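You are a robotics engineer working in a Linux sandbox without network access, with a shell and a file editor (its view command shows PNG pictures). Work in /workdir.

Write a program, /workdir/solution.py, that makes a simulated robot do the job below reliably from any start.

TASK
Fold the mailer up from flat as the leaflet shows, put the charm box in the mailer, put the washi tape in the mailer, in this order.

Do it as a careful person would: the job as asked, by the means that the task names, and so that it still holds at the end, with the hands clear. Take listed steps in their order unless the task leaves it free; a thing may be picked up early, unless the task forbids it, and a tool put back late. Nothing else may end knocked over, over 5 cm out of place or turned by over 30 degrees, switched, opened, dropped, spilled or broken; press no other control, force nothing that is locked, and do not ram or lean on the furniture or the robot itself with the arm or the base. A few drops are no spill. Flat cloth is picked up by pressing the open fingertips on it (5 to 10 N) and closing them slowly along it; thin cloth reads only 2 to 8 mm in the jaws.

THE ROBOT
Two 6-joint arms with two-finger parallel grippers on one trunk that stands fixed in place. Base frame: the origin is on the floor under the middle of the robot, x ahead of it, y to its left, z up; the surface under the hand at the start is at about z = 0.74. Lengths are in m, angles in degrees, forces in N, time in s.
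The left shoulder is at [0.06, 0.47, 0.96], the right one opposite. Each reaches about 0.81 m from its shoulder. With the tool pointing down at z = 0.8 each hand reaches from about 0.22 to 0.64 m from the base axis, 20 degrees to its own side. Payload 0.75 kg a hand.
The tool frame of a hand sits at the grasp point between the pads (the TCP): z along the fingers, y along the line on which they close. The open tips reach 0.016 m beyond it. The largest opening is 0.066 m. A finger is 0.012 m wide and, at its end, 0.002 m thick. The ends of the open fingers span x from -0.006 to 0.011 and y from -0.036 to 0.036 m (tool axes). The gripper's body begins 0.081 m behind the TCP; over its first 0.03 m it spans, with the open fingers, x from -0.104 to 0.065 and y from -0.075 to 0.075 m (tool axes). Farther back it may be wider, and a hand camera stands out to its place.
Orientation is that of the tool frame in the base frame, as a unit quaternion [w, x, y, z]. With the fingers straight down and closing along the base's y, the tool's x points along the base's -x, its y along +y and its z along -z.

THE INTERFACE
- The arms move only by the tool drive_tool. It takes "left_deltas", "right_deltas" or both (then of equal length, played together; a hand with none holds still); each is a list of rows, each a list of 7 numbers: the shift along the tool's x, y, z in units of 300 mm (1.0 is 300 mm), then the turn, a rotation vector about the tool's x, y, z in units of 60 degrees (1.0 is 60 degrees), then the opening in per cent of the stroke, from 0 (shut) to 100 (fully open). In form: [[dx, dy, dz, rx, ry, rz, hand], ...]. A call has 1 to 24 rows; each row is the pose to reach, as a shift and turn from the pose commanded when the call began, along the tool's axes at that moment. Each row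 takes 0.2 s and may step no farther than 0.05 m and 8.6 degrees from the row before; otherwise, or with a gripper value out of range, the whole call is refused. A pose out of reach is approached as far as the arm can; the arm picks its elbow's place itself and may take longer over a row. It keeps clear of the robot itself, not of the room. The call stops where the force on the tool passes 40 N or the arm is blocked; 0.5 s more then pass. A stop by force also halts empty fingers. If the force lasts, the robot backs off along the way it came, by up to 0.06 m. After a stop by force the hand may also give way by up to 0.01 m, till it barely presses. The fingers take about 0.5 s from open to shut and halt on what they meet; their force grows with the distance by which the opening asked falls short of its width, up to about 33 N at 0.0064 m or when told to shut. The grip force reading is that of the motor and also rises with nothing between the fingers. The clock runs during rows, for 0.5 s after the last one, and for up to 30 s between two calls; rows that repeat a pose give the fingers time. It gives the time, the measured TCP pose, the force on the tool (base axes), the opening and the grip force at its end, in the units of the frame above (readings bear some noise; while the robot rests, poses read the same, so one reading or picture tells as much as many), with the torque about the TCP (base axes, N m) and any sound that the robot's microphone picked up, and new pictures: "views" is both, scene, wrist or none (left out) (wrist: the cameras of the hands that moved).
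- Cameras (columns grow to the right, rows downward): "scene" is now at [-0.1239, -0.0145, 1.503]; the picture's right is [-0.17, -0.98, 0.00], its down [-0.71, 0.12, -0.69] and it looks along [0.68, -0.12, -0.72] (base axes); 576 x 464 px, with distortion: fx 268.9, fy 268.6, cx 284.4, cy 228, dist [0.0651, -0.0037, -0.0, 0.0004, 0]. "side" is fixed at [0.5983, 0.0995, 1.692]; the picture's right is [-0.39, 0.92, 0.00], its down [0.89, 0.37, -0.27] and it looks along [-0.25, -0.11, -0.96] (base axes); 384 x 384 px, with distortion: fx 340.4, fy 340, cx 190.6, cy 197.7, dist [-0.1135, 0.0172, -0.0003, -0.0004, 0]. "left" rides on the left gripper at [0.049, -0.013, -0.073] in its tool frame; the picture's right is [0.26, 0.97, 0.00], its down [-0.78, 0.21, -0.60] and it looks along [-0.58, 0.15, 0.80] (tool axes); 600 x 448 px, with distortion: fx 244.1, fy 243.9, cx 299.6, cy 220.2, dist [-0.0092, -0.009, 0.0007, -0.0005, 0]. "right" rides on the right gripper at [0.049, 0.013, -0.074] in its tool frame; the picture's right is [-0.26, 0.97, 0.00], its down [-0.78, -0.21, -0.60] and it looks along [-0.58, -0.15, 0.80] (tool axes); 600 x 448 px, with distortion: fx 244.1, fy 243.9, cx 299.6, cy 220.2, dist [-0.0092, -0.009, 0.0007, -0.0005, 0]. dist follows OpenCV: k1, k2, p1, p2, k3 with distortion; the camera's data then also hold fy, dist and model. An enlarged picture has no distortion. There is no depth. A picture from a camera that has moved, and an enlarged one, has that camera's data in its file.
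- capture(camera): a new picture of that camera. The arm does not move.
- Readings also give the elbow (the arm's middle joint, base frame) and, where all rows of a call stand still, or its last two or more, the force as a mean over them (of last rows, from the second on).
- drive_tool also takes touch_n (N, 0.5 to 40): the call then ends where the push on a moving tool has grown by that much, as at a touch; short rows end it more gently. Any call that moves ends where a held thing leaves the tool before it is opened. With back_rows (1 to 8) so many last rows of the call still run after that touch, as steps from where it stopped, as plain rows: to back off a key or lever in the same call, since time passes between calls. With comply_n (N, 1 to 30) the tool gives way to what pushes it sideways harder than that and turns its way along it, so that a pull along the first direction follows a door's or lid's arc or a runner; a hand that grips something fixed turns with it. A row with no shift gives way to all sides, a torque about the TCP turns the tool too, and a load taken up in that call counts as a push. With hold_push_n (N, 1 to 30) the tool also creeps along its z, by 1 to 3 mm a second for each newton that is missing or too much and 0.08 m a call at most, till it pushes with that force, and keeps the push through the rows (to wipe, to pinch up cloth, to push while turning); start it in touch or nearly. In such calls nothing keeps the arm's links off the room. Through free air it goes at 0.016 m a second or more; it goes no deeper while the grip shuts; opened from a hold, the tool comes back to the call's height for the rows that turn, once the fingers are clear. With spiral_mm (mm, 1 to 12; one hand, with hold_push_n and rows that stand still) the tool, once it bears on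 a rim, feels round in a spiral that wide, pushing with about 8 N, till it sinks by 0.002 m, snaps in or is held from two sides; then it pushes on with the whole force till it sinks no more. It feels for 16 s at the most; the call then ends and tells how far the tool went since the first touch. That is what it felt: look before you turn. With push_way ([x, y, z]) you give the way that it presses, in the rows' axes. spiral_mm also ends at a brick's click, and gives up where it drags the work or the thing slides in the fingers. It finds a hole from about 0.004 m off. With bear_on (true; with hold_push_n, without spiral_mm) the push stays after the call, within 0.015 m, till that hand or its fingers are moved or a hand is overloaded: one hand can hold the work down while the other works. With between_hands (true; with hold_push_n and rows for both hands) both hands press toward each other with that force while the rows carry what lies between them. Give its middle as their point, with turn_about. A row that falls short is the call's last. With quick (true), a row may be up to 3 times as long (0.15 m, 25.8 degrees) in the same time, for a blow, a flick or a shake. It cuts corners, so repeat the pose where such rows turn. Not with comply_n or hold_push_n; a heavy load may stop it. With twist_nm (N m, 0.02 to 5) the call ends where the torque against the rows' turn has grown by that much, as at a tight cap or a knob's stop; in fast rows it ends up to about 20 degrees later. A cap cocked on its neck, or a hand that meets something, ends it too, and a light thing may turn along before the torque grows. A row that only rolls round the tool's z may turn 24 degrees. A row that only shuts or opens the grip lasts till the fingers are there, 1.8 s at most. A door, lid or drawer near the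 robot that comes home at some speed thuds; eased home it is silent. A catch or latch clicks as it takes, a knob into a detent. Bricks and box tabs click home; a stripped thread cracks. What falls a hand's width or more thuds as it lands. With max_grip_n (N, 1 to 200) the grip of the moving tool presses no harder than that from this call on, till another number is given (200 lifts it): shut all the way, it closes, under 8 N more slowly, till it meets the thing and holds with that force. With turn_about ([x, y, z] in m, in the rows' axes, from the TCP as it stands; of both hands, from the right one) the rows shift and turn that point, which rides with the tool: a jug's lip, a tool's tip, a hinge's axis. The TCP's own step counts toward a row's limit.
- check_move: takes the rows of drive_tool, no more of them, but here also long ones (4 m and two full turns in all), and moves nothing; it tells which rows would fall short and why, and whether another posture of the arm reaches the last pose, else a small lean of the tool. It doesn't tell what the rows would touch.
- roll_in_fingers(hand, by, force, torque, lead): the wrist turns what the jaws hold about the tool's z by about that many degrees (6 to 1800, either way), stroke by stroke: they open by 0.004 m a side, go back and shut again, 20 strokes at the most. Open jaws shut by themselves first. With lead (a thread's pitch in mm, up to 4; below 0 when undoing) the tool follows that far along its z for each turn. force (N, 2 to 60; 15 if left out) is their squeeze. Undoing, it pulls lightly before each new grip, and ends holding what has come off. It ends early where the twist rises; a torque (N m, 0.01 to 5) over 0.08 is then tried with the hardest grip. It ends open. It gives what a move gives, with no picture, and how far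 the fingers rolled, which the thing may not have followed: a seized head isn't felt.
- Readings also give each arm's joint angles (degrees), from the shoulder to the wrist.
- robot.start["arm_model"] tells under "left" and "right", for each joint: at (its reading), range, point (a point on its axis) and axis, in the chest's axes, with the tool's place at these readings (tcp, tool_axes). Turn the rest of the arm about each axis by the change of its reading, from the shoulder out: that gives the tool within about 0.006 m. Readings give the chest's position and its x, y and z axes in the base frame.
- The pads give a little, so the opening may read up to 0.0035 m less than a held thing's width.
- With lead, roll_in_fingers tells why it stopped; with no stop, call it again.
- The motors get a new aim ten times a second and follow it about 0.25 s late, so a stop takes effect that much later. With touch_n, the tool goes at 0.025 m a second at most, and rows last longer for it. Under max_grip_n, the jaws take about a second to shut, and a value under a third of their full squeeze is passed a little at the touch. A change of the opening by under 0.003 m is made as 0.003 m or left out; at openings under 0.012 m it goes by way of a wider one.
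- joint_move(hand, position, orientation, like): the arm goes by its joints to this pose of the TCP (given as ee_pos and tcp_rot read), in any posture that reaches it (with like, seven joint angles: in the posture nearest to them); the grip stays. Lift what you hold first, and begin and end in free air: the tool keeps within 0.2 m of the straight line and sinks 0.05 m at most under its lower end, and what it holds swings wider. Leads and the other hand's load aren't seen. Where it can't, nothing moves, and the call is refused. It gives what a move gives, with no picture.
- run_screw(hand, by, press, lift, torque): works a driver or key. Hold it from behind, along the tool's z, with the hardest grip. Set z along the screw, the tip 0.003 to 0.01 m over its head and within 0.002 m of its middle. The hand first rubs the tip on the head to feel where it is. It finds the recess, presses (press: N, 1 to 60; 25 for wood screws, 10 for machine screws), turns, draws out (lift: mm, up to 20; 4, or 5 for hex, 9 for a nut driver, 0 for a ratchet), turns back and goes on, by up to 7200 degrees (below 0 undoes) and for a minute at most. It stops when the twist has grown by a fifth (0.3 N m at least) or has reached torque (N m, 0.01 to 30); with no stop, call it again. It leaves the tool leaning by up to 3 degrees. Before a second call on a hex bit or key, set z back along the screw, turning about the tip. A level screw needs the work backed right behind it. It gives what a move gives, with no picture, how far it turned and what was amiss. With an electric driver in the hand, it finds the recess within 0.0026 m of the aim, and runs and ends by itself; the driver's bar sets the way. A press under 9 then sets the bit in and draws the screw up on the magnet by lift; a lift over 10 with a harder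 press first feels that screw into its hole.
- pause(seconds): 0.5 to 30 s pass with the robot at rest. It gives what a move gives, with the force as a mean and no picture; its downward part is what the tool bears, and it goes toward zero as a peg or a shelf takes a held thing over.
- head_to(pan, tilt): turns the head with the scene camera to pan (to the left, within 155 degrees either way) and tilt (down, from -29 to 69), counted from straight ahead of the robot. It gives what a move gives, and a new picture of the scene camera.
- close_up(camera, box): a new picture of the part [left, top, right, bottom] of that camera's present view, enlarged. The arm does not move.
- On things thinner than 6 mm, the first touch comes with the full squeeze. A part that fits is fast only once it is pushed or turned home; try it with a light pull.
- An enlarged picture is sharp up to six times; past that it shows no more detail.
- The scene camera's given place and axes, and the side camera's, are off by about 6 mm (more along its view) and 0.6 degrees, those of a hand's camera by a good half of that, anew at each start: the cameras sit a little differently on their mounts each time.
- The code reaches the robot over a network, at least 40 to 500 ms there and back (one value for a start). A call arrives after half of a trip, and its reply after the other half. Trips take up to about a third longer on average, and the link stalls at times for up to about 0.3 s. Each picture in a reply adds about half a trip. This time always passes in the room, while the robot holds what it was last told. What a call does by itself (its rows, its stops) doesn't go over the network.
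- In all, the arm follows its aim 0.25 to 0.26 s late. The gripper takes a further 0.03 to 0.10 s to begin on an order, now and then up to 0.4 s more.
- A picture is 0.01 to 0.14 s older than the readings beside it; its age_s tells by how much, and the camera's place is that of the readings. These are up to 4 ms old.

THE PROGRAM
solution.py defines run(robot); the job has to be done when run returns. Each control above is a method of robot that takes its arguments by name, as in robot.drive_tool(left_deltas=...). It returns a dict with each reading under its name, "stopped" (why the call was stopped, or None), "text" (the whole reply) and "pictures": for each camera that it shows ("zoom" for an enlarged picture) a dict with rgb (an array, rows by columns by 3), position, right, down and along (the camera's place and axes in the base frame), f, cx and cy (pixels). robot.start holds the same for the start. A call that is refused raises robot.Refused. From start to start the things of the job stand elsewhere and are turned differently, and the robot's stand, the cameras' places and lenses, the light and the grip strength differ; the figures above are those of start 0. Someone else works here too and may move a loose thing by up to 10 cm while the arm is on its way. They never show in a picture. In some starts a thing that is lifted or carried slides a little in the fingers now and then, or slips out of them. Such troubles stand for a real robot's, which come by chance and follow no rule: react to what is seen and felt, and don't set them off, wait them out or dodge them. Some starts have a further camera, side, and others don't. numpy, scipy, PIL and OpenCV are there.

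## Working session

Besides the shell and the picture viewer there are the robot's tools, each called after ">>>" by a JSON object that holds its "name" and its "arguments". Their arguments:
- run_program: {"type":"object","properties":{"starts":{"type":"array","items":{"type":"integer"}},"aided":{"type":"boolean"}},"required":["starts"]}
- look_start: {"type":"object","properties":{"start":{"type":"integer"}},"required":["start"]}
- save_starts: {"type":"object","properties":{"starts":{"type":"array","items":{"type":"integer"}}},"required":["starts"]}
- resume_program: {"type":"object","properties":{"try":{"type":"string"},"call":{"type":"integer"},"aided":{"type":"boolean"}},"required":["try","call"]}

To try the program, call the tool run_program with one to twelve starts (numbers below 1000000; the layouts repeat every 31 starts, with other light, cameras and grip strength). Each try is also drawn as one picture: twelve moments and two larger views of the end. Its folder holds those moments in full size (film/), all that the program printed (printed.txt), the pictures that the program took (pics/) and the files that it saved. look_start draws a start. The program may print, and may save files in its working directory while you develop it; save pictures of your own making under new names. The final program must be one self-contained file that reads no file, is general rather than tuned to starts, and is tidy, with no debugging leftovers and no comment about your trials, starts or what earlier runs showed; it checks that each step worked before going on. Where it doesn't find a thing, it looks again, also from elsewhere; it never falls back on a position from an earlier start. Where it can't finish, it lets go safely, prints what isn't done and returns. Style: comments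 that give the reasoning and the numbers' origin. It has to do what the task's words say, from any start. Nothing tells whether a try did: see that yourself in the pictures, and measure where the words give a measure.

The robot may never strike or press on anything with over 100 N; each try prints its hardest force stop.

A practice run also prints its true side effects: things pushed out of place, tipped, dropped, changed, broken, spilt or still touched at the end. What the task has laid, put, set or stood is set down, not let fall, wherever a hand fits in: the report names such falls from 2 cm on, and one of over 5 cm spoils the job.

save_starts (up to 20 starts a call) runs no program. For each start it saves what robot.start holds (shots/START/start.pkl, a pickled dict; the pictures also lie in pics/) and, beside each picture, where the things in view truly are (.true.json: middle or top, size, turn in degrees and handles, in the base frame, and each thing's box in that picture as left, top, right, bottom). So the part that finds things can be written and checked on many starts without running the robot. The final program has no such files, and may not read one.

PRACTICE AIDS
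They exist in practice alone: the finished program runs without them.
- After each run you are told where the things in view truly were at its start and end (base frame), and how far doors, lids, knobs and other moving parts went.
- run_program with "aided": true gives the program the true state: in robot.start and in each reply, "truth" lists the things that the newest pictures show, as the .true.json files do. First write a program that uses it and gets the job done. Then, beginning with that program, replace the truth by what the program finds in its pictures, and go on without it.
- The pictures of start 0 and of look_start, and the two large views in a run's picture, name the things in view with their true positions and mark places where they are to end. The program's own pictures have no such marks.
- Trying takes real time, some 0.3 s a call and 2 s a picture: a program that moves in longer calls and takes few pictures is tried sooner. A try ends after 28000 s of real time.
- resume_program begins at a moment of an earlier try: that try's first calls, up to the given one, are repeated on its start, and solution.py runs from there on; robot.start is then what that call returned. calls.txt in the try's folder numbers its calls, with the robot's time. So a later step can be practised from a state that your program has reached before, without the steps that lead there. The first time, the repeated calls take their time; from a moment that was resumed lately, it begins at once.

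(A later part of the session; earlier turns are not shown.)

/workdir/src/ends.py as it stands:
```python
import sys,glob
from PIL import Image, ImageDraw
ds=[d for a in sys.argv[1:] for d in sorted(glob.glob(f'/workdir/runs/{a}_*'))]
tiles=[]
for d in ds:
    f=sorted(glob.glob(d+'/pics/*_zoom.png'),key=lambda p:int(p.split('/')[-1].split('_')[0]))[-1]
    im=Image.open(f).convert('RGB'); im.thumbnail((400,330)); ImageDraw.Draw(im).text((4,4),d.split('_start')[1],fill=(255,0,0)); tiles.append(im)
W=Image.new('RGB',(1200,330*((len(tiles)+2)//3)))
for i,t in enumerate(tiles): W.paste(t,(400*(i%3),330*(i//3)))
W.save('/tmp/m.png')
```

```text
truly, parts that move: mailer left back ear turns from 90 (shut) to 0 (open) degrees: 0 at the start, -78.5 to 172 on the way, 89.6 at the end; mailer left outer wall turns from 90 (shut) to 0 (open) degrees: 0 at the start, -0.1 to 90.4 on the way, 89.6 at the end; mailer left wall top turns from 90 (shut) to 0 (open) degrees: 0 at the start, 0 to 99.2 on the way, 80.6 at the end; mailer back wall turns from 90 (shut) to 0 (open) degrees: 0 at the start, -0.1 to 161.4 on the way, 90.3 at the end; mailer left inner wall turns from 90 (shut) to 0 (open) degrees: 0 at the start, -0.1 to 108.2 on the way, 98.7 at the end; mailer left front ear turns from 90 (shut) to 0 (open) degrees: 0 at the start, -76.4 to 172 on the way, 89.6 at the end; mailer front wall turns from 90 (shut) to 0 (open) degrees: 0 at the start, 0 to 160.8 on the way, 89.2 at the end; mailer right back ear turns from 90 (shut) to 0 (open) degrees: 0 at the start, -78.5 to 172 on the way, 89.6 at the end
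fold_wall: stopped in row 7 (right hand): the force on the tool passed its limit at 40 N (the readings are from after the stop); the commanded pose is now the measured one
fold_wall: stopped in row 7 (right hand): the force on the tool passed its limit at 40 N (the readings are from after the stop); the commanded pose is now the measured one
The mailer is folded, and the charm box and the washi tape are in it.

start 413279: the program ran to its end; ended at 649 s after 300 calls; force stops 0; side effects: none; picture: runs/093_start413279/film.png
truly, at the start (base frame, m): mailer middle [0.437, -0.069, 0.741], turned -99.0 degrees; charm box middle [0.339, 0.344, 0.753], turned 156.0 degrees; mailer inside top [0.441, -0.07, 0.743], turned -99.0 degrees; washi tape middle [0.288, -0.312, 0.75], turned -137.0 degrees; mailer right outer wall middle [0.416, -0.207, 0.741], turned to 0.0 degrees (shut 90.0, open 0.0); mailer right front ear middle [0.321, -0.187, 0.741], turned to 0.0 degrees (shut 90.0, open 0.0); mailer right wall top middle [0.41, -0.242, 0.741], turned to 0.0 degrees (shut 90.0, open 0.0); mailer right inner wall middle [0.405, -0.276, 0.741], turned to 0.0 degrees (shut 90.0, open 0.0); mailer right back ear middle [0.512, -0.217, 0.741], turned to 0.0 degrees (shut 90.0, open 0.0); mailer front wall middle [0.341, -0.054, 0.741], turned to 0.0 degrees (shut 90.0, open 0.0); mailer left front ear middle [0.363, 0.079, 0.741], turned to 0.0 degrees (shut 90.0, open 0.0); mailer back wall middle [0.534, -0.084, 0.741], turned to 0.0 degrees (shut 90.0, open 0.0); mailer left wall top middle [0.465, 0.104, 0.741], turned to 0.0 degrees (shut 90.0, open 0.0); mailer left inner wall middle [0.47, 0.138, 0.741], turned to 0.0 degrees (shut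 90.0, open 0.0); sequin pot middle [0.53, -0.38, 0.759], turned -90.0 degrees; mailer left outer wall middle [0.459, 0.069, 0.741], turned to 0.0 degrees (shut 90.0, open 0.0)
truly, at the end (base frame, m): mailer middle [0.462, 0.002, 0.741], turned -98.0 degrees; charm box middle [0.467, 0.027, 0.756], turned 172.0 degrees; mailer inside top [0.466, 0.001, 0.743], turned -98.0 degrees; washi tape middle [0.458, -0.038, 0.753], turned -90.0 degrees; mailer right wall top middle [0.447, -0.103, 0.805], turned to 81.3 degrees (shut 90.0, open 0.0); mailer left wall top middle [0.476, 0.106, 0.805], turned to 80.2 degrees (shut 90.0, open 0.0); mailer left front ear middle [0.44, 0.111, 0.772], turned to 89.6 degrees (shut 90.0, open 0.0); mailer right outer wall middle [0.447, -0.106, 0.773], turned to 89.6 degrees (shut 90.0, open 0.0); mailer right front ear middle [0.411, -0.097, 0.772], turned to 89.6 degrees (shut 90.0, open 0.0); mailer right inner wall middle [0.448, -0.099, 0.774], turned to 97.9 degrees (shut 90.0, open 0.0); mailer left outer wall middle [0.477, 0.109, 0.773], turned to 89.6 degrees (shut 90.0, open 0.0); mailer right back ear middle [0.484, -0.108, 0.772], turned to 89.6 degrees (shut 90.0, open 0.0); mailer left inner wall middle [0.476, 0.102, 0.775], turned to 99.1 degrees (shut 90.0, open 0.0); mailer left back ear middle [0.513, 0.101, 0.772], turned to 89.6 degrees (shut 90.0, open 0.0); sequin pot middle [0.53, -0.38, 0.759], turned -90.0 degrees; mailer front wall middle [0.396, 0.011, 0.773], turned to 90.2 degrees (shut 90.0, open 0.0)
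truly, parts that move: mailer right outer wall turns from 90 (shut) to 0 (open) degrees: 0 at the start, -0.1 to 90.4 on the way, 89.6 at the end; mailer right front ear turns from 90 (shut) to 0 (open) degrees: 0 at the start, -76.1 to 172 on the way, 89.6 at the end; mailer right wall top turns from 90 (shut) to 0 (open) degrees: 0 at the start, 0 to 99.4 on the way, 81.3 at the end; mailer right inner wall turns from 90 (shut) to 0 (open) degrees: 0 at the start, -0.1 to 110 on the way, 97.9 at the end; mailer right back ear turns from 90 (shut) to 0 (open) degrees: 0 at the start, -76.6 to 172 on the way, 89.6 at the end; mailer front wall turns from 90 (shut) to 0 (open) degrees: 0 at the start, -0.1 to 160.7 on the way, 90.2 at the end; mailer left front ear turns from 90 (shut) to 0 (open) degrees: 0 at the start, -76.1 to 172 on the way, 89.6 at the end; mailer back wall turns from 90 (shut) to 0 (open) degrees: 0 at the start, 0 to 160.8 on the way, 89.2 at the end
The mailer is folded, and the charm box and the washi tape are in it.

start 478753: the program ran to its end; ended at 702 s after 332 calls; force stops 2, the hardest at 40 N; side effects: none; picture: runs/093_start478753/film.png
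truly, at the start (base frame, m): mailer middle [0.46, -0.024, 0.741], turned 83.0 degrees; charm box middle [0.459, 0.307, 0.753], turned -72.0 degrees; mailer inside top [0.456, -0.023, 0.743], turned 83.0 degrees; washi tape middle [0.675, -0.238, 0.75], turned 95.0 degrees; mailer right back ear middle [0.381, 0.122, 0.741], turned to 0.0 degrees (shut 90.0, open 0.0); mailer back wall middle [0.362, -0.011, 0.741], turned to 0.0 degrees (shut 90.0, open 0.0); mailer right outer wall middle [0.477, 0.115, 0.741], turned to 0.0 degrees (shut 90.0, open 0.0); mailer right wall top middle [0.482, 0.15, 0.741], turned to 0.0 degrees (shut 90.0, open 0.0); mailer right inner wall middle [0.486, 0.184, 0.741], turned to 0.0 degrees (shut 90.0, open 0.0); mailer right front ear middle [0.572, 0.098, 0.741], turned to 0.0 degrees (shut 90.0, open 0.0); mailer left back ear middle [0.347, -0.145, 0.741], turned to 0.0 degrees (shut 90.0, open 0.0); mailer front wall middle [0.557, -0.036, 0.741], turned to 0.0 degrees (shut 90.0, open 0.0); mailer left outer wall middle [0.442, -0.163, 0.741], turned to 0.0 degrees (shut 90.0, open 0.0); mailer left wall top middle [0.437, -0.197, 0.741], turned to 0.0 degrees (shut 90.0, open 0.0)
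truly, at the end (base frame, m): mailer middle [0.455, 0.014, 0.741], turned 84.0 degrees; charm box middle [0.457, 0.04, 0.756], turned -6.0 degrees; mailer inside top [0.451, 0.015, 0.743], turned 84.0 degrees; washi tape middle [0.451, -0.029, 0.753], turned 149.0 degrees; mailer right wall top middle [0.467, 0.119, 0.805], turned to 80.3 degrees (shut 90.0, open 0.0); mailer left wall top middle [0.444, -0.09, 0.805], turned to 81.1 degrees (shut 90.0, open 0.0); mailer right back ear middle [0.43, 0.123, 0.772], turned to 89.6 degrees (shut 90.0, open 0.0); mailer right outer wall middle [0.467, 0.122, 0.773], turned to 89.6 degrees (shut 90.0, open 0.0); mailer right inner wall middle [0.466, 0.115, 0.775], turned to 99.0 degrees (shut 90.0, open 0.0); mailer left outer wall middle [0.444, -0.093, 0.773], turned to 89.6 degrees (shut 90.0, open 0.0); mailer left back ear middle [0.408, -0.086, 0.772], turned to 89.6 degrees (shut 90.0, open 0.0); mailer left inner wall middle [0.445, -0.086, 0.775], turned to 98.2 degrees (shut 90.0, open 0.0); mailer right front ear middle [0.503, 0.115, 0.772], turned to 89.6 degrees (shut 90.0, open 0.0); mailer left front ear middle [0.481, -0.094, 0.772], turned to 89.6 degrees (shut 90.0, open 0.0); mailer back wall middle [0.389, 0.022, 0.773], turned to 90.2 degrees (shut 90.0, open 0.0); mailer front wall middle [0.522, 0.007, 0.773], turned to 89.2 degrees (shut 90.0, open 0.0)
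truly, parts that move: mailer right back ear turns from 90 (shut) to 0 (open) degrees: 0 at the start, -78.2 to 172 on the way, 89.6 at the end; mailer back wall turns from 90 (shut) to 0 (open) degrees: 0 at the start, -0.1 to 161.3 on the way, 90.2 at the end; mailer right outer wall turns from 90 (shut) to 0 (open) degrees: 0 at the start, -2.8 to 90.4 on the way, 89.6 at the end; mailer right wall top turns from 90 (shut) to 0 (open) degrees: 0 at the start, 0 to 99.1 on the way, 80.3 at the end; mailer right inner wall turns from 90 (shut) to 0 (open) degrees: 0 at the start, -0.1 to 109.9 on the way, 99 at the end; mailer right front ear turns from 90 (shut) to 0 (open) degrees: 0 at the start, -76.3 to 172 on the way, 89.6 at the end; mailer left back ear turns from 90 (shut) to 0 (open) degrees: 0 at the start, -78.2 to 172 on the way, 89.6 at the end; mailer front wall turns from 90 (shut) to 0 (open) degrees: 0 at the start, 0 to 160.7 on the way, 89.2 at the end
fold_wall: stopped in row 6 (right hand): the force on the tool passed its limit at 40 N (the readings are from after the stop); the commanded pose is now the measured one
fold_wall: stopped in row 7 (right hand): the force on the tool passed its limit at 40 N (the readings are from after the stop); the commanded pose is now the measured one
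The mailer is folded, and the charm box and the washi tape are in it.

start 544103: the program ran to its end; ended at 720 s after 318 calls; force stops 1, the hardest at 40 N; side effects: none; picture: runs/093_start544103/film.png
truly, at the start (base frame, m): mailer middle [0.476, 0.097, 0.741], turned -117.0 degrees; charm box middle [0.44, 0.373, 0.753], turned 74.0 degrees; mailer inside top [0.479, 0.095, 0.743], turned -117.0 degrees; washi tape middle [0.452, -0.286, 0.75], turned 68.0 degrees; mailer right inner wall middle [0.382, -0.09, 0.741], turned to 0.0 degrees (shut 90.0, open 0.0); mailer right wall top middle [0.397, -0.059, 0.741], turned to 0.0 degrees (shut 90.0, open 0.0); mailer right outer wall middle [0.413, -0.028, 0.741], turned to 0.0 degrees (shut 90.0, open 0.0); mailer right front ear middle [0.329, 0.02, 0.741], turned to 0.0 degrees (shut 90.0, open 0.0); mailer front wall middle [0.388, 0.141, 0.741], turned to 0.0 degrees (shut 90.0, open 0.0); mailer left front ear middle [0.449, 0.261, 0.741], turned to 0.0 degrees (shut 90.0, open 0.0); mailer right back ear middle [0.502, -0.067, 0.741], turned to 0.0 degrees (shut 90.0, open 0.0); mailer left outer wall middle [0.538, 0.222, 0.741], turned to 0.0 degrees (shut 90.0, open 0.0); mailer left wall top middle [0.554, 0.253, 0.741], turned to 0.0 degrees (shut 90.0, open 0.0); mailer left inner wall middle [0.569, 0.284, 0.741], turned to 0.0 degrees (shut 90.0, open 0.0); sequin pot middle [0.58, -0.23, 0.759], turned -90.0 degrees; mailer back wall middle [0.563, 0.053, 0.741], turned to 0.0 degrees (shut 90.0, open 0.0)
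truly, at the end (base frame, m): mailer middle [0.463, 0.011, 0.741], turned -97.0 degrees; charm box middle [0.466, 0.041, 0.756], turned 83.0 degrees; mailer inside top [0.467, 0.011, 0.743], turned -97.0 degrees; washi tape middle [0.458, -0.026, 0.753], turned 95.0 degrees; mailer left wall top middle [0.475, 0.116, 0.805], turned to 80.0 degrees (shut 90.0, open 0.0); mailer right wall top middle [0.451, -0.093, 0.805], turned to 80.3 degrees (shut 90.0, open 0.0); mailer left front ear middle [0.439, 0.12, 0.772], turned to 89.6 degrees (shut 90.0, open 0.0); mailer left outer wall middle [0.476, 0.119, 0.773], turned to 89.6 degrees (shut 90.0, open 0.0); mailer left inner wall middle [0.475, 0.112, 0.775], turned to 99.2 degrees (shut 90.0, open 0.0); mailer right outer wall middle [0.451, -0.096, 0.773], turned to 89.6 degrees (shut 90.0, open 0.0); mailer right front ear middle [0.415, -0.089, 0.772], turned to 89.6 degrees (shut 90.0, open 0.0); mailer right inner wall middle [0.452, -0.089, 0.775], turned to 99.0 degrees (shut 90.0, open 0.0); mailer right back ear middle [0.488, -0.097, 0.772], turned to 89.6 degrees (shut 90.0, open 0.0); mailer left back ear middle [0.512, 0.112, 0.772], turned to 89.6 degrees (shut 90.0, open 0.0); sequin pot middle [0.58, -0.23, 0.759], turned -90.0 degrees; mailer front wall middle [0.397, 0.019, 0.773], turned to 90.2 degrees (shut 90.0, open 0.0)
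truly, parts that move: mailer right inner wall turns from 90 (shut) to 0 (open) degrees: 0 at the start, 0 to 109.2 on the way, 99 at the end; mailer right wall top turns from 90 (shut) to 0 (open) degrees: 0 at the start, 0 to 98.7 on the way, 80.3 at the end; mailer right outer wall turns from 90 (shut) to 0 (open) degrees: 0 at the start, -0.1 to 90.2 on the way, 89.6 at the end; mailer right front ear turns from 90 (shut) to 0 (open) degrees: 0 at the start, -76.7 to 172 on the way, 89.6 at the end; mailer front wall turns from 90 (shut) to 0 (open) degrees: 0 at the start, -0.1 to 160.9 on the way, 90.2 at the end; mailer left front ear turns from 90 (shut) to 0 (open) degrees: 0 at the start, -76.7 to 172 on the way, 89.6 at the end; mailer right back ear turns from 90 (shut) to 0 (open) degrees: 0 at the start, -76.2 to 172 on the way, 89.6 at the end; mailer left outer wall turns from 90 (shut) to 0 (open) degrees: 0 at the start, -3.4 to 90.4 on the way, 89.6 at the end
fold_wall: stopped in row 4 (right hand): the force on the tool passed its limit at 40 N (the readings are from after the stop); the commanded pose is now the measured one
The mailer is folded, and the charm box and the washi tape are in it.

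start 609517: the program ran to its end; ended at 691 s after 308 calls; force stops 1, the hardest at 40 N; side effects: none; picture: runs/093_start609517/film.png
truly, at the start (base frame, m): mailer middle [0.429, 0.033, 0.741], turned 65.0 degrees; charm box middle [0.574, 0.365, 0.753], turned 68.0 degrees; mailer inside top [0.426, 0.034, 0.743], turned 65.0 degrees; washi tape middle [0.432, -0.418, 0.75], turned -78.0 degrees; mailer left wall top middle [0.356, -0.126, 0.741], turned to 0.0 degrees (shut 90.0, open 0.0); mailer left outer wall middle [0.37, -0.095, 0.741], turned to 0.0 degrees (shut 90.0, open 0.0); mailer left inner wall middle [0.341, -0.157, 0.741], turned to 0.0 degrees (shut 90.0, open 0.0); mailer left back ear middle [0.285, -0.049, 0.741], turned to 0.0 degrees (shut 90.0, open 0.0); mailer left front ear middle [0.46, -0.13, 0.741], turned to 0.0 degrees (shut 90.0, open 0.0); mailer back wall middle [0.34, 0.074, 0.741], turned to 0.0 degrees (shut 90.0, open 0.0); mailer right back ear middle [0.398, 0.196, 0.741], turned to 0.0 degrees (shut 90.0, open 0.0); mailer front wall middle [0.518, -0.009, 0.741], turned to 0.0 degrees (shut 90.0, open 0.0); mailer right outer wall middle [0.488, 0.16, 0.741], turned to 0.0 degrees (shut 90.0, open 0.0); mailer right wall top middle [0.503, 0.191, 0.741], turned to 0.0 degrees (shut 90.0, open 0.0); mailer right inner wall middle [0.517, 0.222, 0.741], turned to 0.0 degrees (shut 90.0, open 0.0); mailer right front ear middle [0.574, 0.114, 0.741], turned to 0.0 degrees (shut 90.0, open 0.0)
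truly, at the end (base frame, m): mailer middle [0.458, 0.009, 0.741], turned 83.0 degrees; charm box middle [0.462, 0.036, 0.756], turned 82.0 degrees; mailer inside top [0.454, 0.009, 0.743], turned 83.0 degrees; washi tape middle [0.453, -0.034, 0.753], turned -56.0 degrees; mailer left wall top middle [0.444, -0.096, 0.805], turned to 80.2 degrees (shut 90.0, open 0.0); mailer right wall top middle [0.472, 0.113, 0.805], turned to 80.5 degrees (shut 90.0, open 0.0); mailer right back ear middle [0.435, 0.118, 0.772], turned to 89.6 degrees (shut 90.0, open 0.0); mailer left outer wall middle [0.444, -0.099, 0.773], turned to 89.6 degrees (shut 90.0, open 0.0); mailer left back ear middle [0.408, -0.091, 0.772], turned to 89.6 degrees (shut 90.0, open 0.0); mailer left inner wall middle [0.445, -0.092, 0.775], turned to 99.0 degrees (shut 90.0, open 0.0); mailer right outer wall middle [0.472, 0.116, 0.773], turned to 89.6 degrees (shut 90.0, open 0.0); mailer right inner wall middle [0.471, 0.109, 0.775], turned to 98.8 degrees (shut 90.0, open 0.0); mailer left front ear middle [0.481, -0.1, 0.772], turned to 89.6 degrees (shut 90.0, open 0.0); mailer right front ear middle [0.508, 0.108, 0.772], turned to 89.6 degrees (shut 90.0, open 0.0); sequin pot middle [0.53, -0.38, 0.759], turned -90.0 degrees; mailer back wall middle [0.392, 0.017, 0.773], turned to 89.9 degrees (shut 90.0, open 0.0)
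truly, parts that move: mailer left wall top turns from 90 (shut) to 0 (open) degrees: 0 at the start, 0 to 99.4 on the way, 80.2 at the end; mailer left outer wall turns from 90 (shut) to 0 (open) degrees: 0 at the start, -0.1 to 90.4 on the way, 89.6 at the end; mailer left inner wall turns from 90 (shut) to 0 (open) degrees: 0 at the start, -0.1 to 108.9 on the way, 99 at the end; mailer left back ear turns from 90 (shut) to 0 (open) degrees: 0 at the start, -75.4 to 172 on the way, 89.6 at the end; mailer left front ear turns from 90 (shut) to 0 (open) degrees: 0 at the start, -76.3 to 172 on the way, 89.6 at the end; mailer back wall turns from 90 (shut) to 0 (open) degrees: 0 at the start, -0.1 to 160.6 on the way, 89.9 at the end; mailer right back ear turns from 90 (shut) to 0 (open) degrees: 0 at the start, -75.4 to 172 on the way, 89.6 at the end; mailer front wall turns from 90 (shut) to 0 (open) degrees: 0 at the start, 0 to 160.8 on the way, 89.2 at the end
fold_wall: stopped in row 6 (right hand): the force on the tool passed its limit at 40 N (the readings are from after the stop); the commanded pose is now the measured one
The mailer is folded, and the charm box and the washi tape are in it.

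start 674991: the program ran to its end; ended at 677 s after 300 calls; force stops 0; side effects: none; picture: runs/093_start674991/film.png
truly, at the start (base frame, m): mailer middle [0.464, 0.031, 0.741], turned -104.0 degrees; charm box middle [0.574, 0.358, 0.753], turned -15.0 degrees; mailer inside top [0.468, 0.03, 0.743], turned -104.0 degrees; washi tape middle [0.357, -0.42, 0.75], turned -74.0 degrees; mailer right front ear middle [0.337, -0.076, 0.741], turned to 0.0 degrees (shut 90.0, open 0.0); mailer right inner wall middle [0.413, -0.172, 0.741], turned to 0.0 degrees (shut 90.0, open 0.0); mailer right wall top middle [0.421, -0.139, 0.741], turned to 0.0 degrees (shut 90.0, open 0.0); mailer right outer wall middle [0.43, -0.105, 0.741], turned to 0.0 degrees (shut 90.0, open 0.0); mailer left front ear middle [0.404, 0.185, 0.741], turned to 0.0 degrees (shut 90.0, open 0.0); mailer left outer wall middle [0.499, 0.167, 0.741], turned to 0.0 degrees (shut 90.0, open 0.0); mailer left wall top middle [0.507, 0.2, 0.741], turned to 0.0 degrees (shut 90.0, open 0.0); mailer front wall middle [0.369, 0.055, 0.741], turned to 0.0 degrees (shut 90.0, open 0.0); mailer left inner wall middle [0.516, 0.234, 0.741], turned to 0.0 degrees (shut 90.0, open 0.0); mailer right back ear middle [0.525, -0.124, 0.741], turned to 0.0 degrees (shut 90.0, open 0.0); mailer left back ear middle [0.591, 0.138, 0.741], turned to 0.0 degrees (shut 90.0, open 0.0); mailer back wall middle [0.559, 0.007, 0.741], turned to 0.0 degrees (shut 90.0, open 0.0)
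truly, at the end (base frame, m): mailer middle [0.467, 0.002, 0.741], turned -97.0 degrees; charm box middle [0.473, 0.03, 0.756], turned -7.0 degrees; mailer inside top [0.471, 0.002, 0.743], turned -97.0 degrees; washi tape middle [0.463, -0.041, 0.753], turned -117.0 degrees; mailer right wall top middle [0.454, -0.102, 0.805], turned to 80.5 degrees (shut 90.0, open 0.0); mailer left wall top middle [0.48, 0.107, 0.805], turned to 80.4 degrees (shut 90.0, open 0.0); mailer right outer wall middle [0.454, -0.105, 0.773], turned to 89.6 degrees (shut 90.0, open 0.0); mailer right front ear middle [0.418, -0.098, 0.772], turned to 89.6 degrees (shut 90.0, open 0.0); mailer left front ear middle [0.444, 0.111, 0.772], turned to 89.6 degrees (shut 90.0, open 0.0); mailer right inner wall middle [0.455, -0.098, 0.775], turned to 98.8 degrees (shut 90.0, open 0.0); mailer right back ear middle [0.491, -0.107, 0.772], turned to 89.6 degrees (shut 90.0, open 0.0); mailer left outer wall middle [0.48, 0.11, 0.773], turned to 89.6 degrees (shut 90.0, open 0.0); mailer left inner wall middle [0.479, 0.103, 0.775], turned to 98.9 degrees (shut 90.0, open 0.0); mailer left back ear middle [0.517, 0.102, 0.772], turned to 89.6 degrees (shut 90.0, open 0.0); sequin pot middle [0.58, -0.33, 0.759], turned -90.0 degrees; mailer front wall middle [0.401, 0.01, 0.773], turned to 90.1 degrees (shut 90.0, open 0.0)
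truly, parts that move: mailer right front ear turns from 90 (shut) to 0 (open) degrees: 0 at the start, -75.5 to 172 on the way, 89.6 at the end; mailer right inner wall turns from 90 (shut) to 0 (open) degrees: 0 at the start, -0.1 to 110.5 on the way, 98.8 at the end; mailer right wall top turns from 90 (shut) to 0 (open) degrees: 0 at the start, 0 to 97.8 on the way, 80.5 at the end; mailer right outer wall turns from 90 (shut) to 0 (open) degrees: 0 at the start, -0.1 to 90 on the way, 89.6 at the end; mailer left front ear turns from 90 (shut) to 0 (open) degrees: 0 at the start, -75.5 to 172 on the way, 89.6 at the end; mailer left outer wall turns from 90 (shut) to 0 (open) degrees: 0 at the start, -2.5 to 90 on the way, 89.6 at the end; mailer left wall top turns from 90 (shut) to 0 (open) degrees: 0 at the start, 0 to 98.7 on the way, 80.4 at the end; mailer front wall turns from 90 (shut) to 0 (open) degrees: 0 at the start, -0.1 to 160.6 on the way, 90.1 at the end
The mailer is folded, and the charm box and the washi tape are in it.

start 740527: the program ran to its end; ended at 669 s after 328 calls; force stops 0; side effects: none; picture: runs/093_start740527/film.png
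truly, at the start (base frame, m): mailer middle [0.42, -0.037, 0.741], turned 62.0 degrees; charm box middle [0.612, 0.3, 0.753], turned 118.0 degrees; mailer inside top [0.416, -0.035, 0.743], turned 62.0 degrees; washi tape middle [0.338, -0.348, 0.75], turned 143.0 degrees; mailer left outer wall middle [0.354, -0.16, 0.741], turned to 0.0 degrees (shut 90.0, open 0.0); mailer left wall top middle [0.337, -0.191, 0.741], turned to 0.0 degrees (shut 90.0, open 0.0); mailer left back ear middle [0.271, -0.11, 0.741], turned to 0.0 degrees (shut 90.0, open 0.0); mailer left inner wall middle [0.321, -0.221, 0.741], turned to 0.0 degrees (shut 90.0, open 0.0); mailer left front ear middle [0.442, -0.202, 0.741], turned to 0.0 degrees (shut 90.0, open 0.0); mailer back wall middle [0.333, 0.009, 0.741], turned to 0.0 degrees (shut 90.0, open 0.0); mailer front wall middle [0.506, -0.083, 0.741], turned to 0.0 degrees (shut 90.0, open 0.0); mailer right back ear middle [0.398, 0.128, 0.741], turned to 0.0 degrees (shut 90.0, open 0.0); mailer right outer wall middle [0.486, 0.086, 0.741], turned to 0.0 degrees (shut 90.0, open 0.0); sequin pot middle [0.58, -0.33, 0.759], turned -90.0 degrees; mailer right front ear middle [0.569, 0.036, 0.741], turned to 0.0 degrees (shut 90.0, open 0.0)
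truly, at the end (base frame, m): mailer middle [0.448, 0.004, 0.741], turned 85.0 degrees; charm box middle [0.447, 0.031, 0.756], turned 83.0 degrees; mailer inside top [0.444, 0.004, 0.743], turned 85.0 degrees; washi tape middle [0.445, -0.036, 0.753], turned -156.0 degrees; mailer left wall top middle [0.438, -0.101, 0.805], turned to 80.3 degrees (shut 90.0, open 0.0); mailer right wall top middle [0.458, 0.108, 0.805], turned to 80.3 degrees (shut 90.0, open 0.0); mailer left outer wall middle [0.438, -0.104, 0.773], turned to 89.6 degrees (shut 90.0, open 0.0); mailer left back ear middle [0.402, -0.097, 0.772], turned to 89.6 degrees (shut 90.0, open 0.0); mailer left inner wall middle [0.438, -0.097, 0.775], turned to 98.9 degrees (shut 90.0, open 0.0); mailer right back ear middle [0.422, 0.112, 0.772], turned to 89.6 degrees (shut 90.0, open 0.0); mailer left front ear middle [0.475, -0.104, 0.772], turned to 89.6 degrees (shut 90.0, open 0.0); mailer right outer wall middle [0.458, 0.112, 0.773], turned to 89.6 degrees (shut 90.0, open 0.0); mailer right inner wall middle [0.458, 0.105, 0.775], turned to 98.9 degrees (shut 90.0, open 0.0); mailer right front ear middle [0.495, 0.105, 0.772], turned to 89.6 degrees (shut 90.0, open 0.0); sequin pot middle [0.58, -0.33, 0.759], turned -90.0 degrees; mailer back wall middle [0.382, 0.01, 0.773], turned to 90.3 degrees (shut 90.0, open 0.0)
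truly, parts that move: mailer left outer wall turns from 90 (shut) to 0 (open) degrees: 0 at the start, -0.1 to 90.1 on the way, 89.6 at the end; mailer left wall top turns from 90 (shut) to 0 (open) degrees: 0 at the start, 0 to 99.1 on the way, 80.3 at the end; mailer left back ear turns from 90 (shut) to 0 (open) degrees: 0 at the start, -76.8 to 172 on the way, 89.6 at the end; mailer left inner wall turns from 90 (shut) to 0 (open) degrees: 0 at the start, -0.1 to 110.1 on the way, 98.9 at the end; mailer left front ear turns from 90 (shut) to 0 (open) degrees: 0 at the start, -78.2 to 172 on the way, 89.6 at the end; mailer back wall turns from 90 (shut) to 0 (open) degrees: 0 at the start, -0.1 to 160.9 on the way, 90.3 at the end; mailer front wall turns from 90 (shut) to 0 (open) degrees: 0 at the start, 0 to 161.3 on the way, 89.3 at the end; mailer right back ear turns from 90 (shut) to 0 (open) degrees: 0 at the start, -76.8 to 172 on the way, 89.6 at the end
carry: the charm box is not between the fingers
carry: the charm box is not between the fingers
carry: the charm box is not between the fingers
The mailer is folded, and the charm box and the washi tape are in it.

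start 95821: the program ran to its end; ended at 712 s after 343 calls; force stops 0; side effects: none; picture: runs/093_start95821/film.png
truly, at the start (base frame, m): mailer middle [0.406, 0.003, 0.741], turned -105.0 degrees; charm box middle [0.522, 0.284, 0.753], turned 86.0 degrees; mailer inside top [0.41, 0.002, 0.743], turned -105.0 degrees; washi tape middle [0.509, -0.24, 0.75], turned 11.0 degrees; mailer left front ear middle [0.348, 0.159, 0.741], turned to 0.0 degrees (shut 90.0, open 0.0); mailer front wall middle [0.312, 0.029, 0.741], turned to 0.0 degrees (shut 90.0, open 0.0); mailer left outer wall middle [0.443, 0.138, 0.741], turned to 0.0 degrees (shut 90.0, open 0.0); mailer left wall top middle [0.452, 0.172, 0.741], turned to 0.0 degrees (shut 90.0, open 0.0); mailer left inner wall middle [0.461, 0.205, 0.741], turned to 0.0 degrees (shut 90.0, open 0.0); mailer right wall top middle [0.36, -0.165, 0.741], turned to 0.0 degrees (shut 90.0, open 0.0); mailer right inner wall middle [0.351, -0.198, 0.741], turned to 0.0 degrees (shut 90.0, open 0.0); mailer right outer wall middle [0.369, -0.132, 0.741], turned to 0.0 degrees (shut 90.0, open 0.0); mailer left back ear middle [0.535, 0.108, 0.741], turned to 0.0 degrees (shut 90.0, open 0.0); mailer right front ear middle [0.277, -0.101, 0.741], turned to 0.0 degrees (shut 90.0, open 0.0); mailer back wall middle [0.501, -0.023, 0.741], turned to 0.0 degrees (shut 90.0, open 0.0); mailer right back ear middle [0.464, -0.152, 0.741], turned to 0.0 degrees (shut 90.0, open 0.0)
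truly, at the end (base frame, m): mailer middle [0.462, 0.006, 0.741], turned -97.0 degrees; charm box middle [0.467, 0.032, 0.756], turned 83.0 degrees; mailer inside top [0.466, 0.006, 0.743], turned -97.0 degrees; washi tape middle [0.459, -0.036, 0.753], turned 35.0 degrees; mailer right wall top middle [0.449, -0.098, 0.805], turned to 80.5 degrees (shut 90.0, open 0.0); mailer left wall top middle [0.475, 0.111, 0.805], turned to 80.2 degrees (shut 90.0, open 0.0); mailer left front ear middle [0.439, 0.115, 0.772], turned to 89.6 degrees (shut 90.0, open 0.0); mailer right outer wall middle [0.449, -0.101, 0.773], turned to 89.6 degrees (shut 90.0, open 0.0); mailer right front ear middle [0.413, -0.093, 0.772], turned to 89.6 degrees (shut 90.0, open 0.0); mailer left outer wall middle [0.476, 0.114, 0.773], turned to 89.6 degrees (shut 90.0, open 0.0); mailer right inner wall middle [0.449, -0.094, 0.775], turned to 98.8 degrees (shut 90.0, open 0.0); mailer left inner wall middle [0.475, 0.107, 0.775], turned to 99.1 degrees (shut 90.0, open 0.0); mailer right back ear middle [0.486, -0.102, 0.772], turned to 89.6 degrees (shut 90.0, open 0.0); mailer left back ear middle [0.512, 0.106, 0.772], turned to 89.6 degrees (shut 90.0, open 0.0); sequin pot middle [0.58, -0.28, 0.759], turned -90.0 degrees; mailer front wall middle [0.396, 0.015, 0.773], turned to 90.3 degrees (shut 90.0, open 0.0)
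truly, parts that move: mailer left front ear turns from 90 (shut) to 0 (open) degrees: 0 at the start, -76.7 to 172 on the way, 89.6 at the end; mailer front wall turns from 90 (shut) to 0 (open) degrees: 0 at the start, -0.1 to 160.9 on the way, 90.3 at the end; mailer left outer wall turns from 90 (shut) to 0 (open) degrees: 0 at the start, -1.8 to 90.4 on the way, 89.6 at the end; mailer left wall top turns from 90 (shut) to 0 (open) degrees: 0 at the start, 0 to 99.4 on the way, 80.2 at the end; mailer left inner wall turns from 90 (shut) to 0 (open) degrees: 0 at the start, -0.1 to 110.1 on the way, 99.1 at the end; mailer right wall top turns from 90 (shut) to 0 (open) degrees: 0 at the start, 0 to 99.1 on the way, 80.5 at the end; mailer right inner wall turns from 90 (shut) to 0 (open) degrees: 0 at the start, 0 to 109.1 on the way, 98.8 at the end; mailer right outer wall turns from 90 (shut) to 0 (open) degrees: 0 at the start, -0.1 to 90.1 on the way, 89.6 at the end
carry: the washi tape is not between the fingers
The mailer is folded, and the charm box and the washi tape are in it.

start 858467: the program ran to its end; ended at 834 s after 344 calls; force stops 2, the hardest at 40 N; side effects: none; picture: runs/093_start858467/film.png
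truly, at the start (base frame, m): mailer middle [0.397, -0.009, 0.741], turned -119.0 degrees; charm box middle [0.522, 0.401, 0.753], turned -15.0 degrees; mailer inside top [0.401, -0.011, 0.743], turned -119.0 degrees; washi tape middle [0.49, -0.261, 0.75], turned -30.0 degrees; mailer left front ear middle [0.377, 0.156, 0.741], turned to 0.0 degrees (shut 90.0, open 0.0); mailer right outer wall middle [0.33, -0.132, 0.741], turned to 0.0 degrees (shut 90.0, open 0.0); mailer right wall top middle [0.313, -0.163, 0.741], turned to 0.0 degrees (shut 90.0, open 0.0); mailer right inner wall middle [0.297, -0.193, 0.741], turned to 0.0 degrees (shut 90.0, open 0.0); mailer right back ear middle [0.417, -0.174, 0.741], turned to 0.0 degrees (shut 90.0, open 0.0); mailer right front ear middle [0.248, -0.081, 0.741], turned to 0.0 degrees (shut 90.0, open 0.0); mailer left wall top middle [0.481, 0.144, 0.741], turned to 0.0 degrees (shut 90.0, open 0.0); mailer left outer wall middle [0.464, 0.114, 0.741], turned to 0.0 degrees (shut 90.0, open 0.0); mailer left inner wall middle [0.497, 0.175, 0.741], turned to 0.0 degrees (shut 90.0, open 0.0); mailer front wall middle [0.311, 0.038, 0.741], turned to 0.0 degrees (shut 90.0, open 0.0); mailer back wall middle [0.483, -0.056, 0.741], turned to 0.0 degrees (shut 90.0, open 0.0); mailer left back ear middle [0.547, 0.063, 0.741], turned to 0.0 degrees (shut 90.0, open 0.0)
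truly, at the end (base frame, m): mailer middle [0.461, 0.023, 0.741], turned -95.0 degrees; charm box middle [0.464, 0.047, 0.756], turned -6.0 degrees; mailer inside top [0.465, 0.023, 0.743], turned -95.0 degrees; washi tape middle [0.457, -0.019, 0.753], turned -31.0 degrees; mailer left wall top middle [0.47, 0.128, 0.805], turned to 80.4 degrees (shut 90.0, open 0.0); mailer right wall top middle [0.452, -0.081, 0.805], turned to 80.6 degrees (shut 90.0, open 0.0); mailer left front ear middle [0.434, 0.131, 0.771], turned to 89.6 degrees (shut 90.0, open 0.0); sequin pot middle [0.48, -0.33, 0.759], turned -90.0 degrees; mailer left outer wall middle [0.47, 0.131, 0.773], turned to 89.6 degrees (shut 90.0, open 0.0); mailer left inner wall middle [0.47, 0.124, 0.775], turned to 98.8 degrees (shut 90.0, open 0.0); mailer right outer wall middle [0.451, -0.085, 0.773], turned to 89.6 degrees (shut 90.0, open 0.0); mailer right front ear middle [0.415, -0.078, 0.771], turned to 89.6 degrees (shut 90.0, open 0.0); mailer right inner wall middle [0.452, -0.078, 0.775], turned to 98.6 degrees (shut 90.0, open 0.0); mailer left back ear middle [0.507, 0.125, 0.772], turned to 89.6 degrees (shut 90.0, open 0.0); mailer right back ear middle [0.488, -0.085, 0.772], turned to 89.6 degrees (shut 90.0, open 0.0); mailer front wall middle [0.395, 0.029, 0.773], turned to 90.7 degrees (shut 90.0, open 0.0)
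truly, parts that move: mailer left front ear turns from 90 (shut) to 0 (open) degrees: 0 at the start, -57.4 to 172 on the way, 89.6 at the end; mailer right outer wall turns from 90 (shut) to 0 (open) degrees: 0 at the start, -0.1 to 90.4 on the way, 89.6 at the end; mailer right wall top turns from 90 (shut) to 0 (open) degrees: 0 at the start, 0 to 99.3 on the way, 80.6 at the end; mailer right inner wall turns from 90 (shut) to 0 (open) degrees: 0 at the start, -0.1 to 110.5 on the way, 98.6 at the end; mailer right back ear turns from 90 (shut) to 0 (open) degrees: 0 at the start, -77.6 to 172 on the way, 89.6 at the end; mailer right front ear turns from 90 (shut) to 0 (open) degrees: 0 at the start, -57.4 to 172 on the way, 89.6 at the end; mailer left wall top turns from 90 (shut) to 0 (open) degrees: 0 at the start, 0 to 99.2 on the way, 80.4 at the end; mailer left outer wall turns from 90 (shut) to 0 (open) degrees: 0 at the start, -2.9 to 90.3 on the way, 89.6 at the end
fold_wall: stopped in row 6 (right hand): the force on the tool passed its limit at 40 N (the readings are from after the stop); the commanded pose is now the measured one
fold_wall: stopped in row 7 (right hand): the force on the tool passed its limit at 40 N (the readings are from after the stop); the commanded pose is now the measured one
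The mailer is folded, and the charm box and the washi tape are in it.

start 991203: the program ran to its end; ended at 643 s after 303 calls; force stops 0; side effects: none; picture: runs/093_start991203/film.png
truly, at the start (base frame, m): mailer middle [0.437, 0.065, 0.741], turned 100.0 degrees; charm box middle [0.306, 0.335, 0.753], turned -137.0 degrees; mailer inside top [0.433, 0.064, 0.743], turned 100.0 degrees; washi tape middle [0.309, -0.369, 0.75], turned 48.0 degrees; mailer right back ear middle [0.318, 0.18, 0.741], turned to 0.0 degrees (shut 90.0, open 0.0); mailer right wall top middle [0.406, 0.237, 0.741], turned to 0.0 degrees (shut 90.0, open 0.0); mailer right outer wall middle [0.412, 0.203, 0.741], turned to 0.0 degrees (shut 90.0, open 0.0); mailer right inner wall middle [0.4, 0.271, 0.741], turned to 0.0 degrees (shut 90.0, open 0.0); mailer left back ear middle [0.365, -0.085, 0.741], turned to 0.0 degrees (shut 90.0, open 0.0); mailer right front ear middle [0.508, 0.214, 0.741], turned to 0.0 degrees (shut 90.0, open 0.0); mailer back wall middle [0.34, 0.047, 0.741], turned to 0.0 degrees (shut 90.0, open 0.0); mailer left outer wall middle [0.461, -0.073, 0.741], turned to 0.0 degrees (shut 90.0, open 0.0); mailer left wall top middle [0.467, -0.107, 0.741], turned to 0.0 degrees (shut 90.0, open 0.0); mailer front wall middle [0.533, 0.082, 0.741], turned to 0.0 degrees (shut 90.0, open 0.0); mailer left inner wall middle [0.474, -0.141, 0.741], turned to 0.0 degrees (shut 90.0, open 0.0); mailer left front ear middle [0.556, -0.051, 0.741], turned to 0.0 degrees (shut 90.0, open 0.0)
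truly, at the end (base frame, m): mailer middle [0.469, 0.01, 0.741], turned 83.0 degrees; charm box middle [0.471, 0.038, 0.756], turned 173.0 degrees; mailer inside top [0.465, 0.01, 0.743], turned 83.0 degrees; washi tape middle [0.462, -0.033, 0.753], turned 1.0 degrees; mailer left wall top middle [0.455, -0.095, 0.805], turned to 80.7 degrees (shut 90.0, open 0.0); mailer right wall top middle [0.482, 0.114, 0.805], turned to 80.2 degrees (shut 90.0, open 0.0); mailer right back ear middle [0.446, 0.118, 0.772], turned to 89.6 degrees (shut 90.0, open 0.0); sequin pot middle [0.53, -0.28, 0.759], turned -90.0 degrees; mailer left outer wall middle [0.455, -0.098, 0.773], turned to 89.6 degrees (shut 90.0, open 0.0); mailer left back ear middle [0.419, -0.09, 0.772], turned to 89.6 degrees (shut 90.0, open 0.0); mailer left inner wall middle [0.456, -0.091, 0.775], turned to 98.6 degrees (shut 90.0, open 0.0); mailer right outer wall middle [0.482, 0.117, 0.773], turned to 89.6 degrees (shut 90.0, open 0.0); mailer right inner wall middle [0.481, 0.11, 0.775], turned to 99.1 degrees (shut 90.0, open 0.0); mailer left front ear middle [0.492, -0.099, 0.772], turned to 89.6 degrees (shut 90.0, open 0.0); mailer right front ear middle [0.519, 0.109, 0.772], turned to 89.6 degrees (shut 90.0, open 0.0); mailer back wall middle [0.403, 0.018, 0.773], turned to 90.3 degrees (shut 90.0, open 0.0)
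truly, parts that move: mailer right back ear turns from 90 (shut) to 0 (open) degrees: 0 at the start, -78 to 172 on the way, 89.6 at the end; mailer right wall top turns from 90 (shut) to 0 (open) degrees: 0 at the start, 0 to 98.7 on the way, 80.2 at the end; mailer right outer wall turns from 90 (shut) to 0 (open) degrees: 0 at the start, -1.8 to 90.2 on the way, 89.6 at the end; mailer right inner wall turns from 90 (shut) to 0 (open) degrees: 0 at the start, 0 to 109.5 on the way, 99.1 at the end; mailer left back ear turns from 90 (shut) to 0 (open) degrees: 0 at the start, -78 to 172 on the way, 89.6 at the end; mailer right front ear turns from 90 (shut) to 0 (open) degrees: 0 at the start, -76.3 to 172 on the way, 89.6 at the end; mailer back wall turns from 90 (shut) to 0 (open) degrees: 0 at the start, -0.1 to 161.2 on the way, 90.3 at the end; mailer left outer wall turns from 90 (shut) to 0 (open) degrees: 0 at the start, -0.1 to 90.4 on the way, 89.6 at the end
The mailer is folded, and the charm box and the washi tape are in it.
```

```bash
cd /workdir; python3 src/ends.py 093; cd runs/093_start740527; ls pics/*.png | xargs -n1 basename | tr '\n' ' '; echo; cut -c1-110 calls.txt | sed -n '1,3p'
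```

```text
000_left.png 000_right.png 000_scene.png 000_side.png 001_scene.png 003_zoom.png 004_zoom.png 005_left.png 005_right.png 007_left.png 007_right.png 008_left.png 008_right.png 010_left.png 010_right.png 011_left.png 011_right.png 012_left.png 012_right.png 014_left.png 014_right.png 015_left.png 015_right.png 017_left.png 017_right.png 018_left.png 018_right.png 019_left.png 019_right.png 021_left.png 021_right.png 024_zoom.png 025_zoom.png 027_zoom.png 028_zoom.png 031_zoom.png 032_zoom.png 033_zoom.png 035_zoom.png 036_zoom.png 038_zoom.png 039_zoom.png 040_left.png 040_right.png 042_zoom.png 044_zoom.png 052_left.png 052_right.png 053_zoom.png 056_zoom.png 066_left.png 066_right.png 068_zoom.png 070_zoom.png 077_left.png 077_right.png 079_zoom.png 081_zoom.png 090_left.png 090_right.png 092_zoom.png 094_zoom.png 099_left.png 099_right.png 101_zoom.png 103_zoom.png 116_left.png 116_right.png 117_zoom.png 120_zoom.png 121_zoom.png 123_zoom.png 124_zoom.png 125_left.png 125_right.png 126_zoom.png 128_zoom.png 135_left.png 135_right.png 136_zoom.png 139_zoom.png 146_left.png 146_right.png 147_zoom.png 149_zoom.png 157_left.png 157_right.png 159_zoom.png 161_zoom.png 166_left.png 166_right.png 167_zoom.png 169_zoom.png 180_left.png 180_right.png 182_zoom.png 184_zoom.png 185_zoom.png 187_zoom.png 188_zoom.png 189_left.png 189_right.png 190_zoom.png 193_zoom.png 199_left.png 199_right.png 200_zoom.png 202_zoom.png 211_left.png 211_right.png 212_zoom.png 215_zoom.png 223_left.png 223_right.png 225_zoom.png 227_zoom.png 236_left.png 236_right.png 237_zoom.png 239_zoom.png 248_left.png 248_right.png 249_zoom.png 251_zoom.png 258_left.png 258_right.png 259_zoom.png 261_zoom.png 274_left.png 274_right.png 275_zoom.png 278_zoom.png 284_left.png 284_right.png 285_zoom.png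 287_zoom.png 300_left.png 300_right.png 301_zoom.png 304_zoom.png 305_zoom.png 306_zoom.png 307_zoom.png 309_left.png 310_left.png 314_zoom.png 315_zoom.png 316_zoom.png 317_zoom.png 319_left.png 320_left.png 324_zoom.png 325_zoom.png 326_zoom.png 327_zoom.png 329_left.png 330_left.png 335_zoom.png 336_zoom.png 337_zoom.png 338_zoom.png 340_left.png 341_left.png 346_zoom.png 351_zoom.png 352_zoom.png 353_zoom.png 355_zoom.png 356_zoom.png 357_zoom.png 358_zoom.png 360_right.png 362_right.png 367_zoom.png 372_zoom.png 373_zoom.png 374_zoom.png 
1 1.2 s head_to
2 4.2 s drive_tool
3 4.3 s close_up
```

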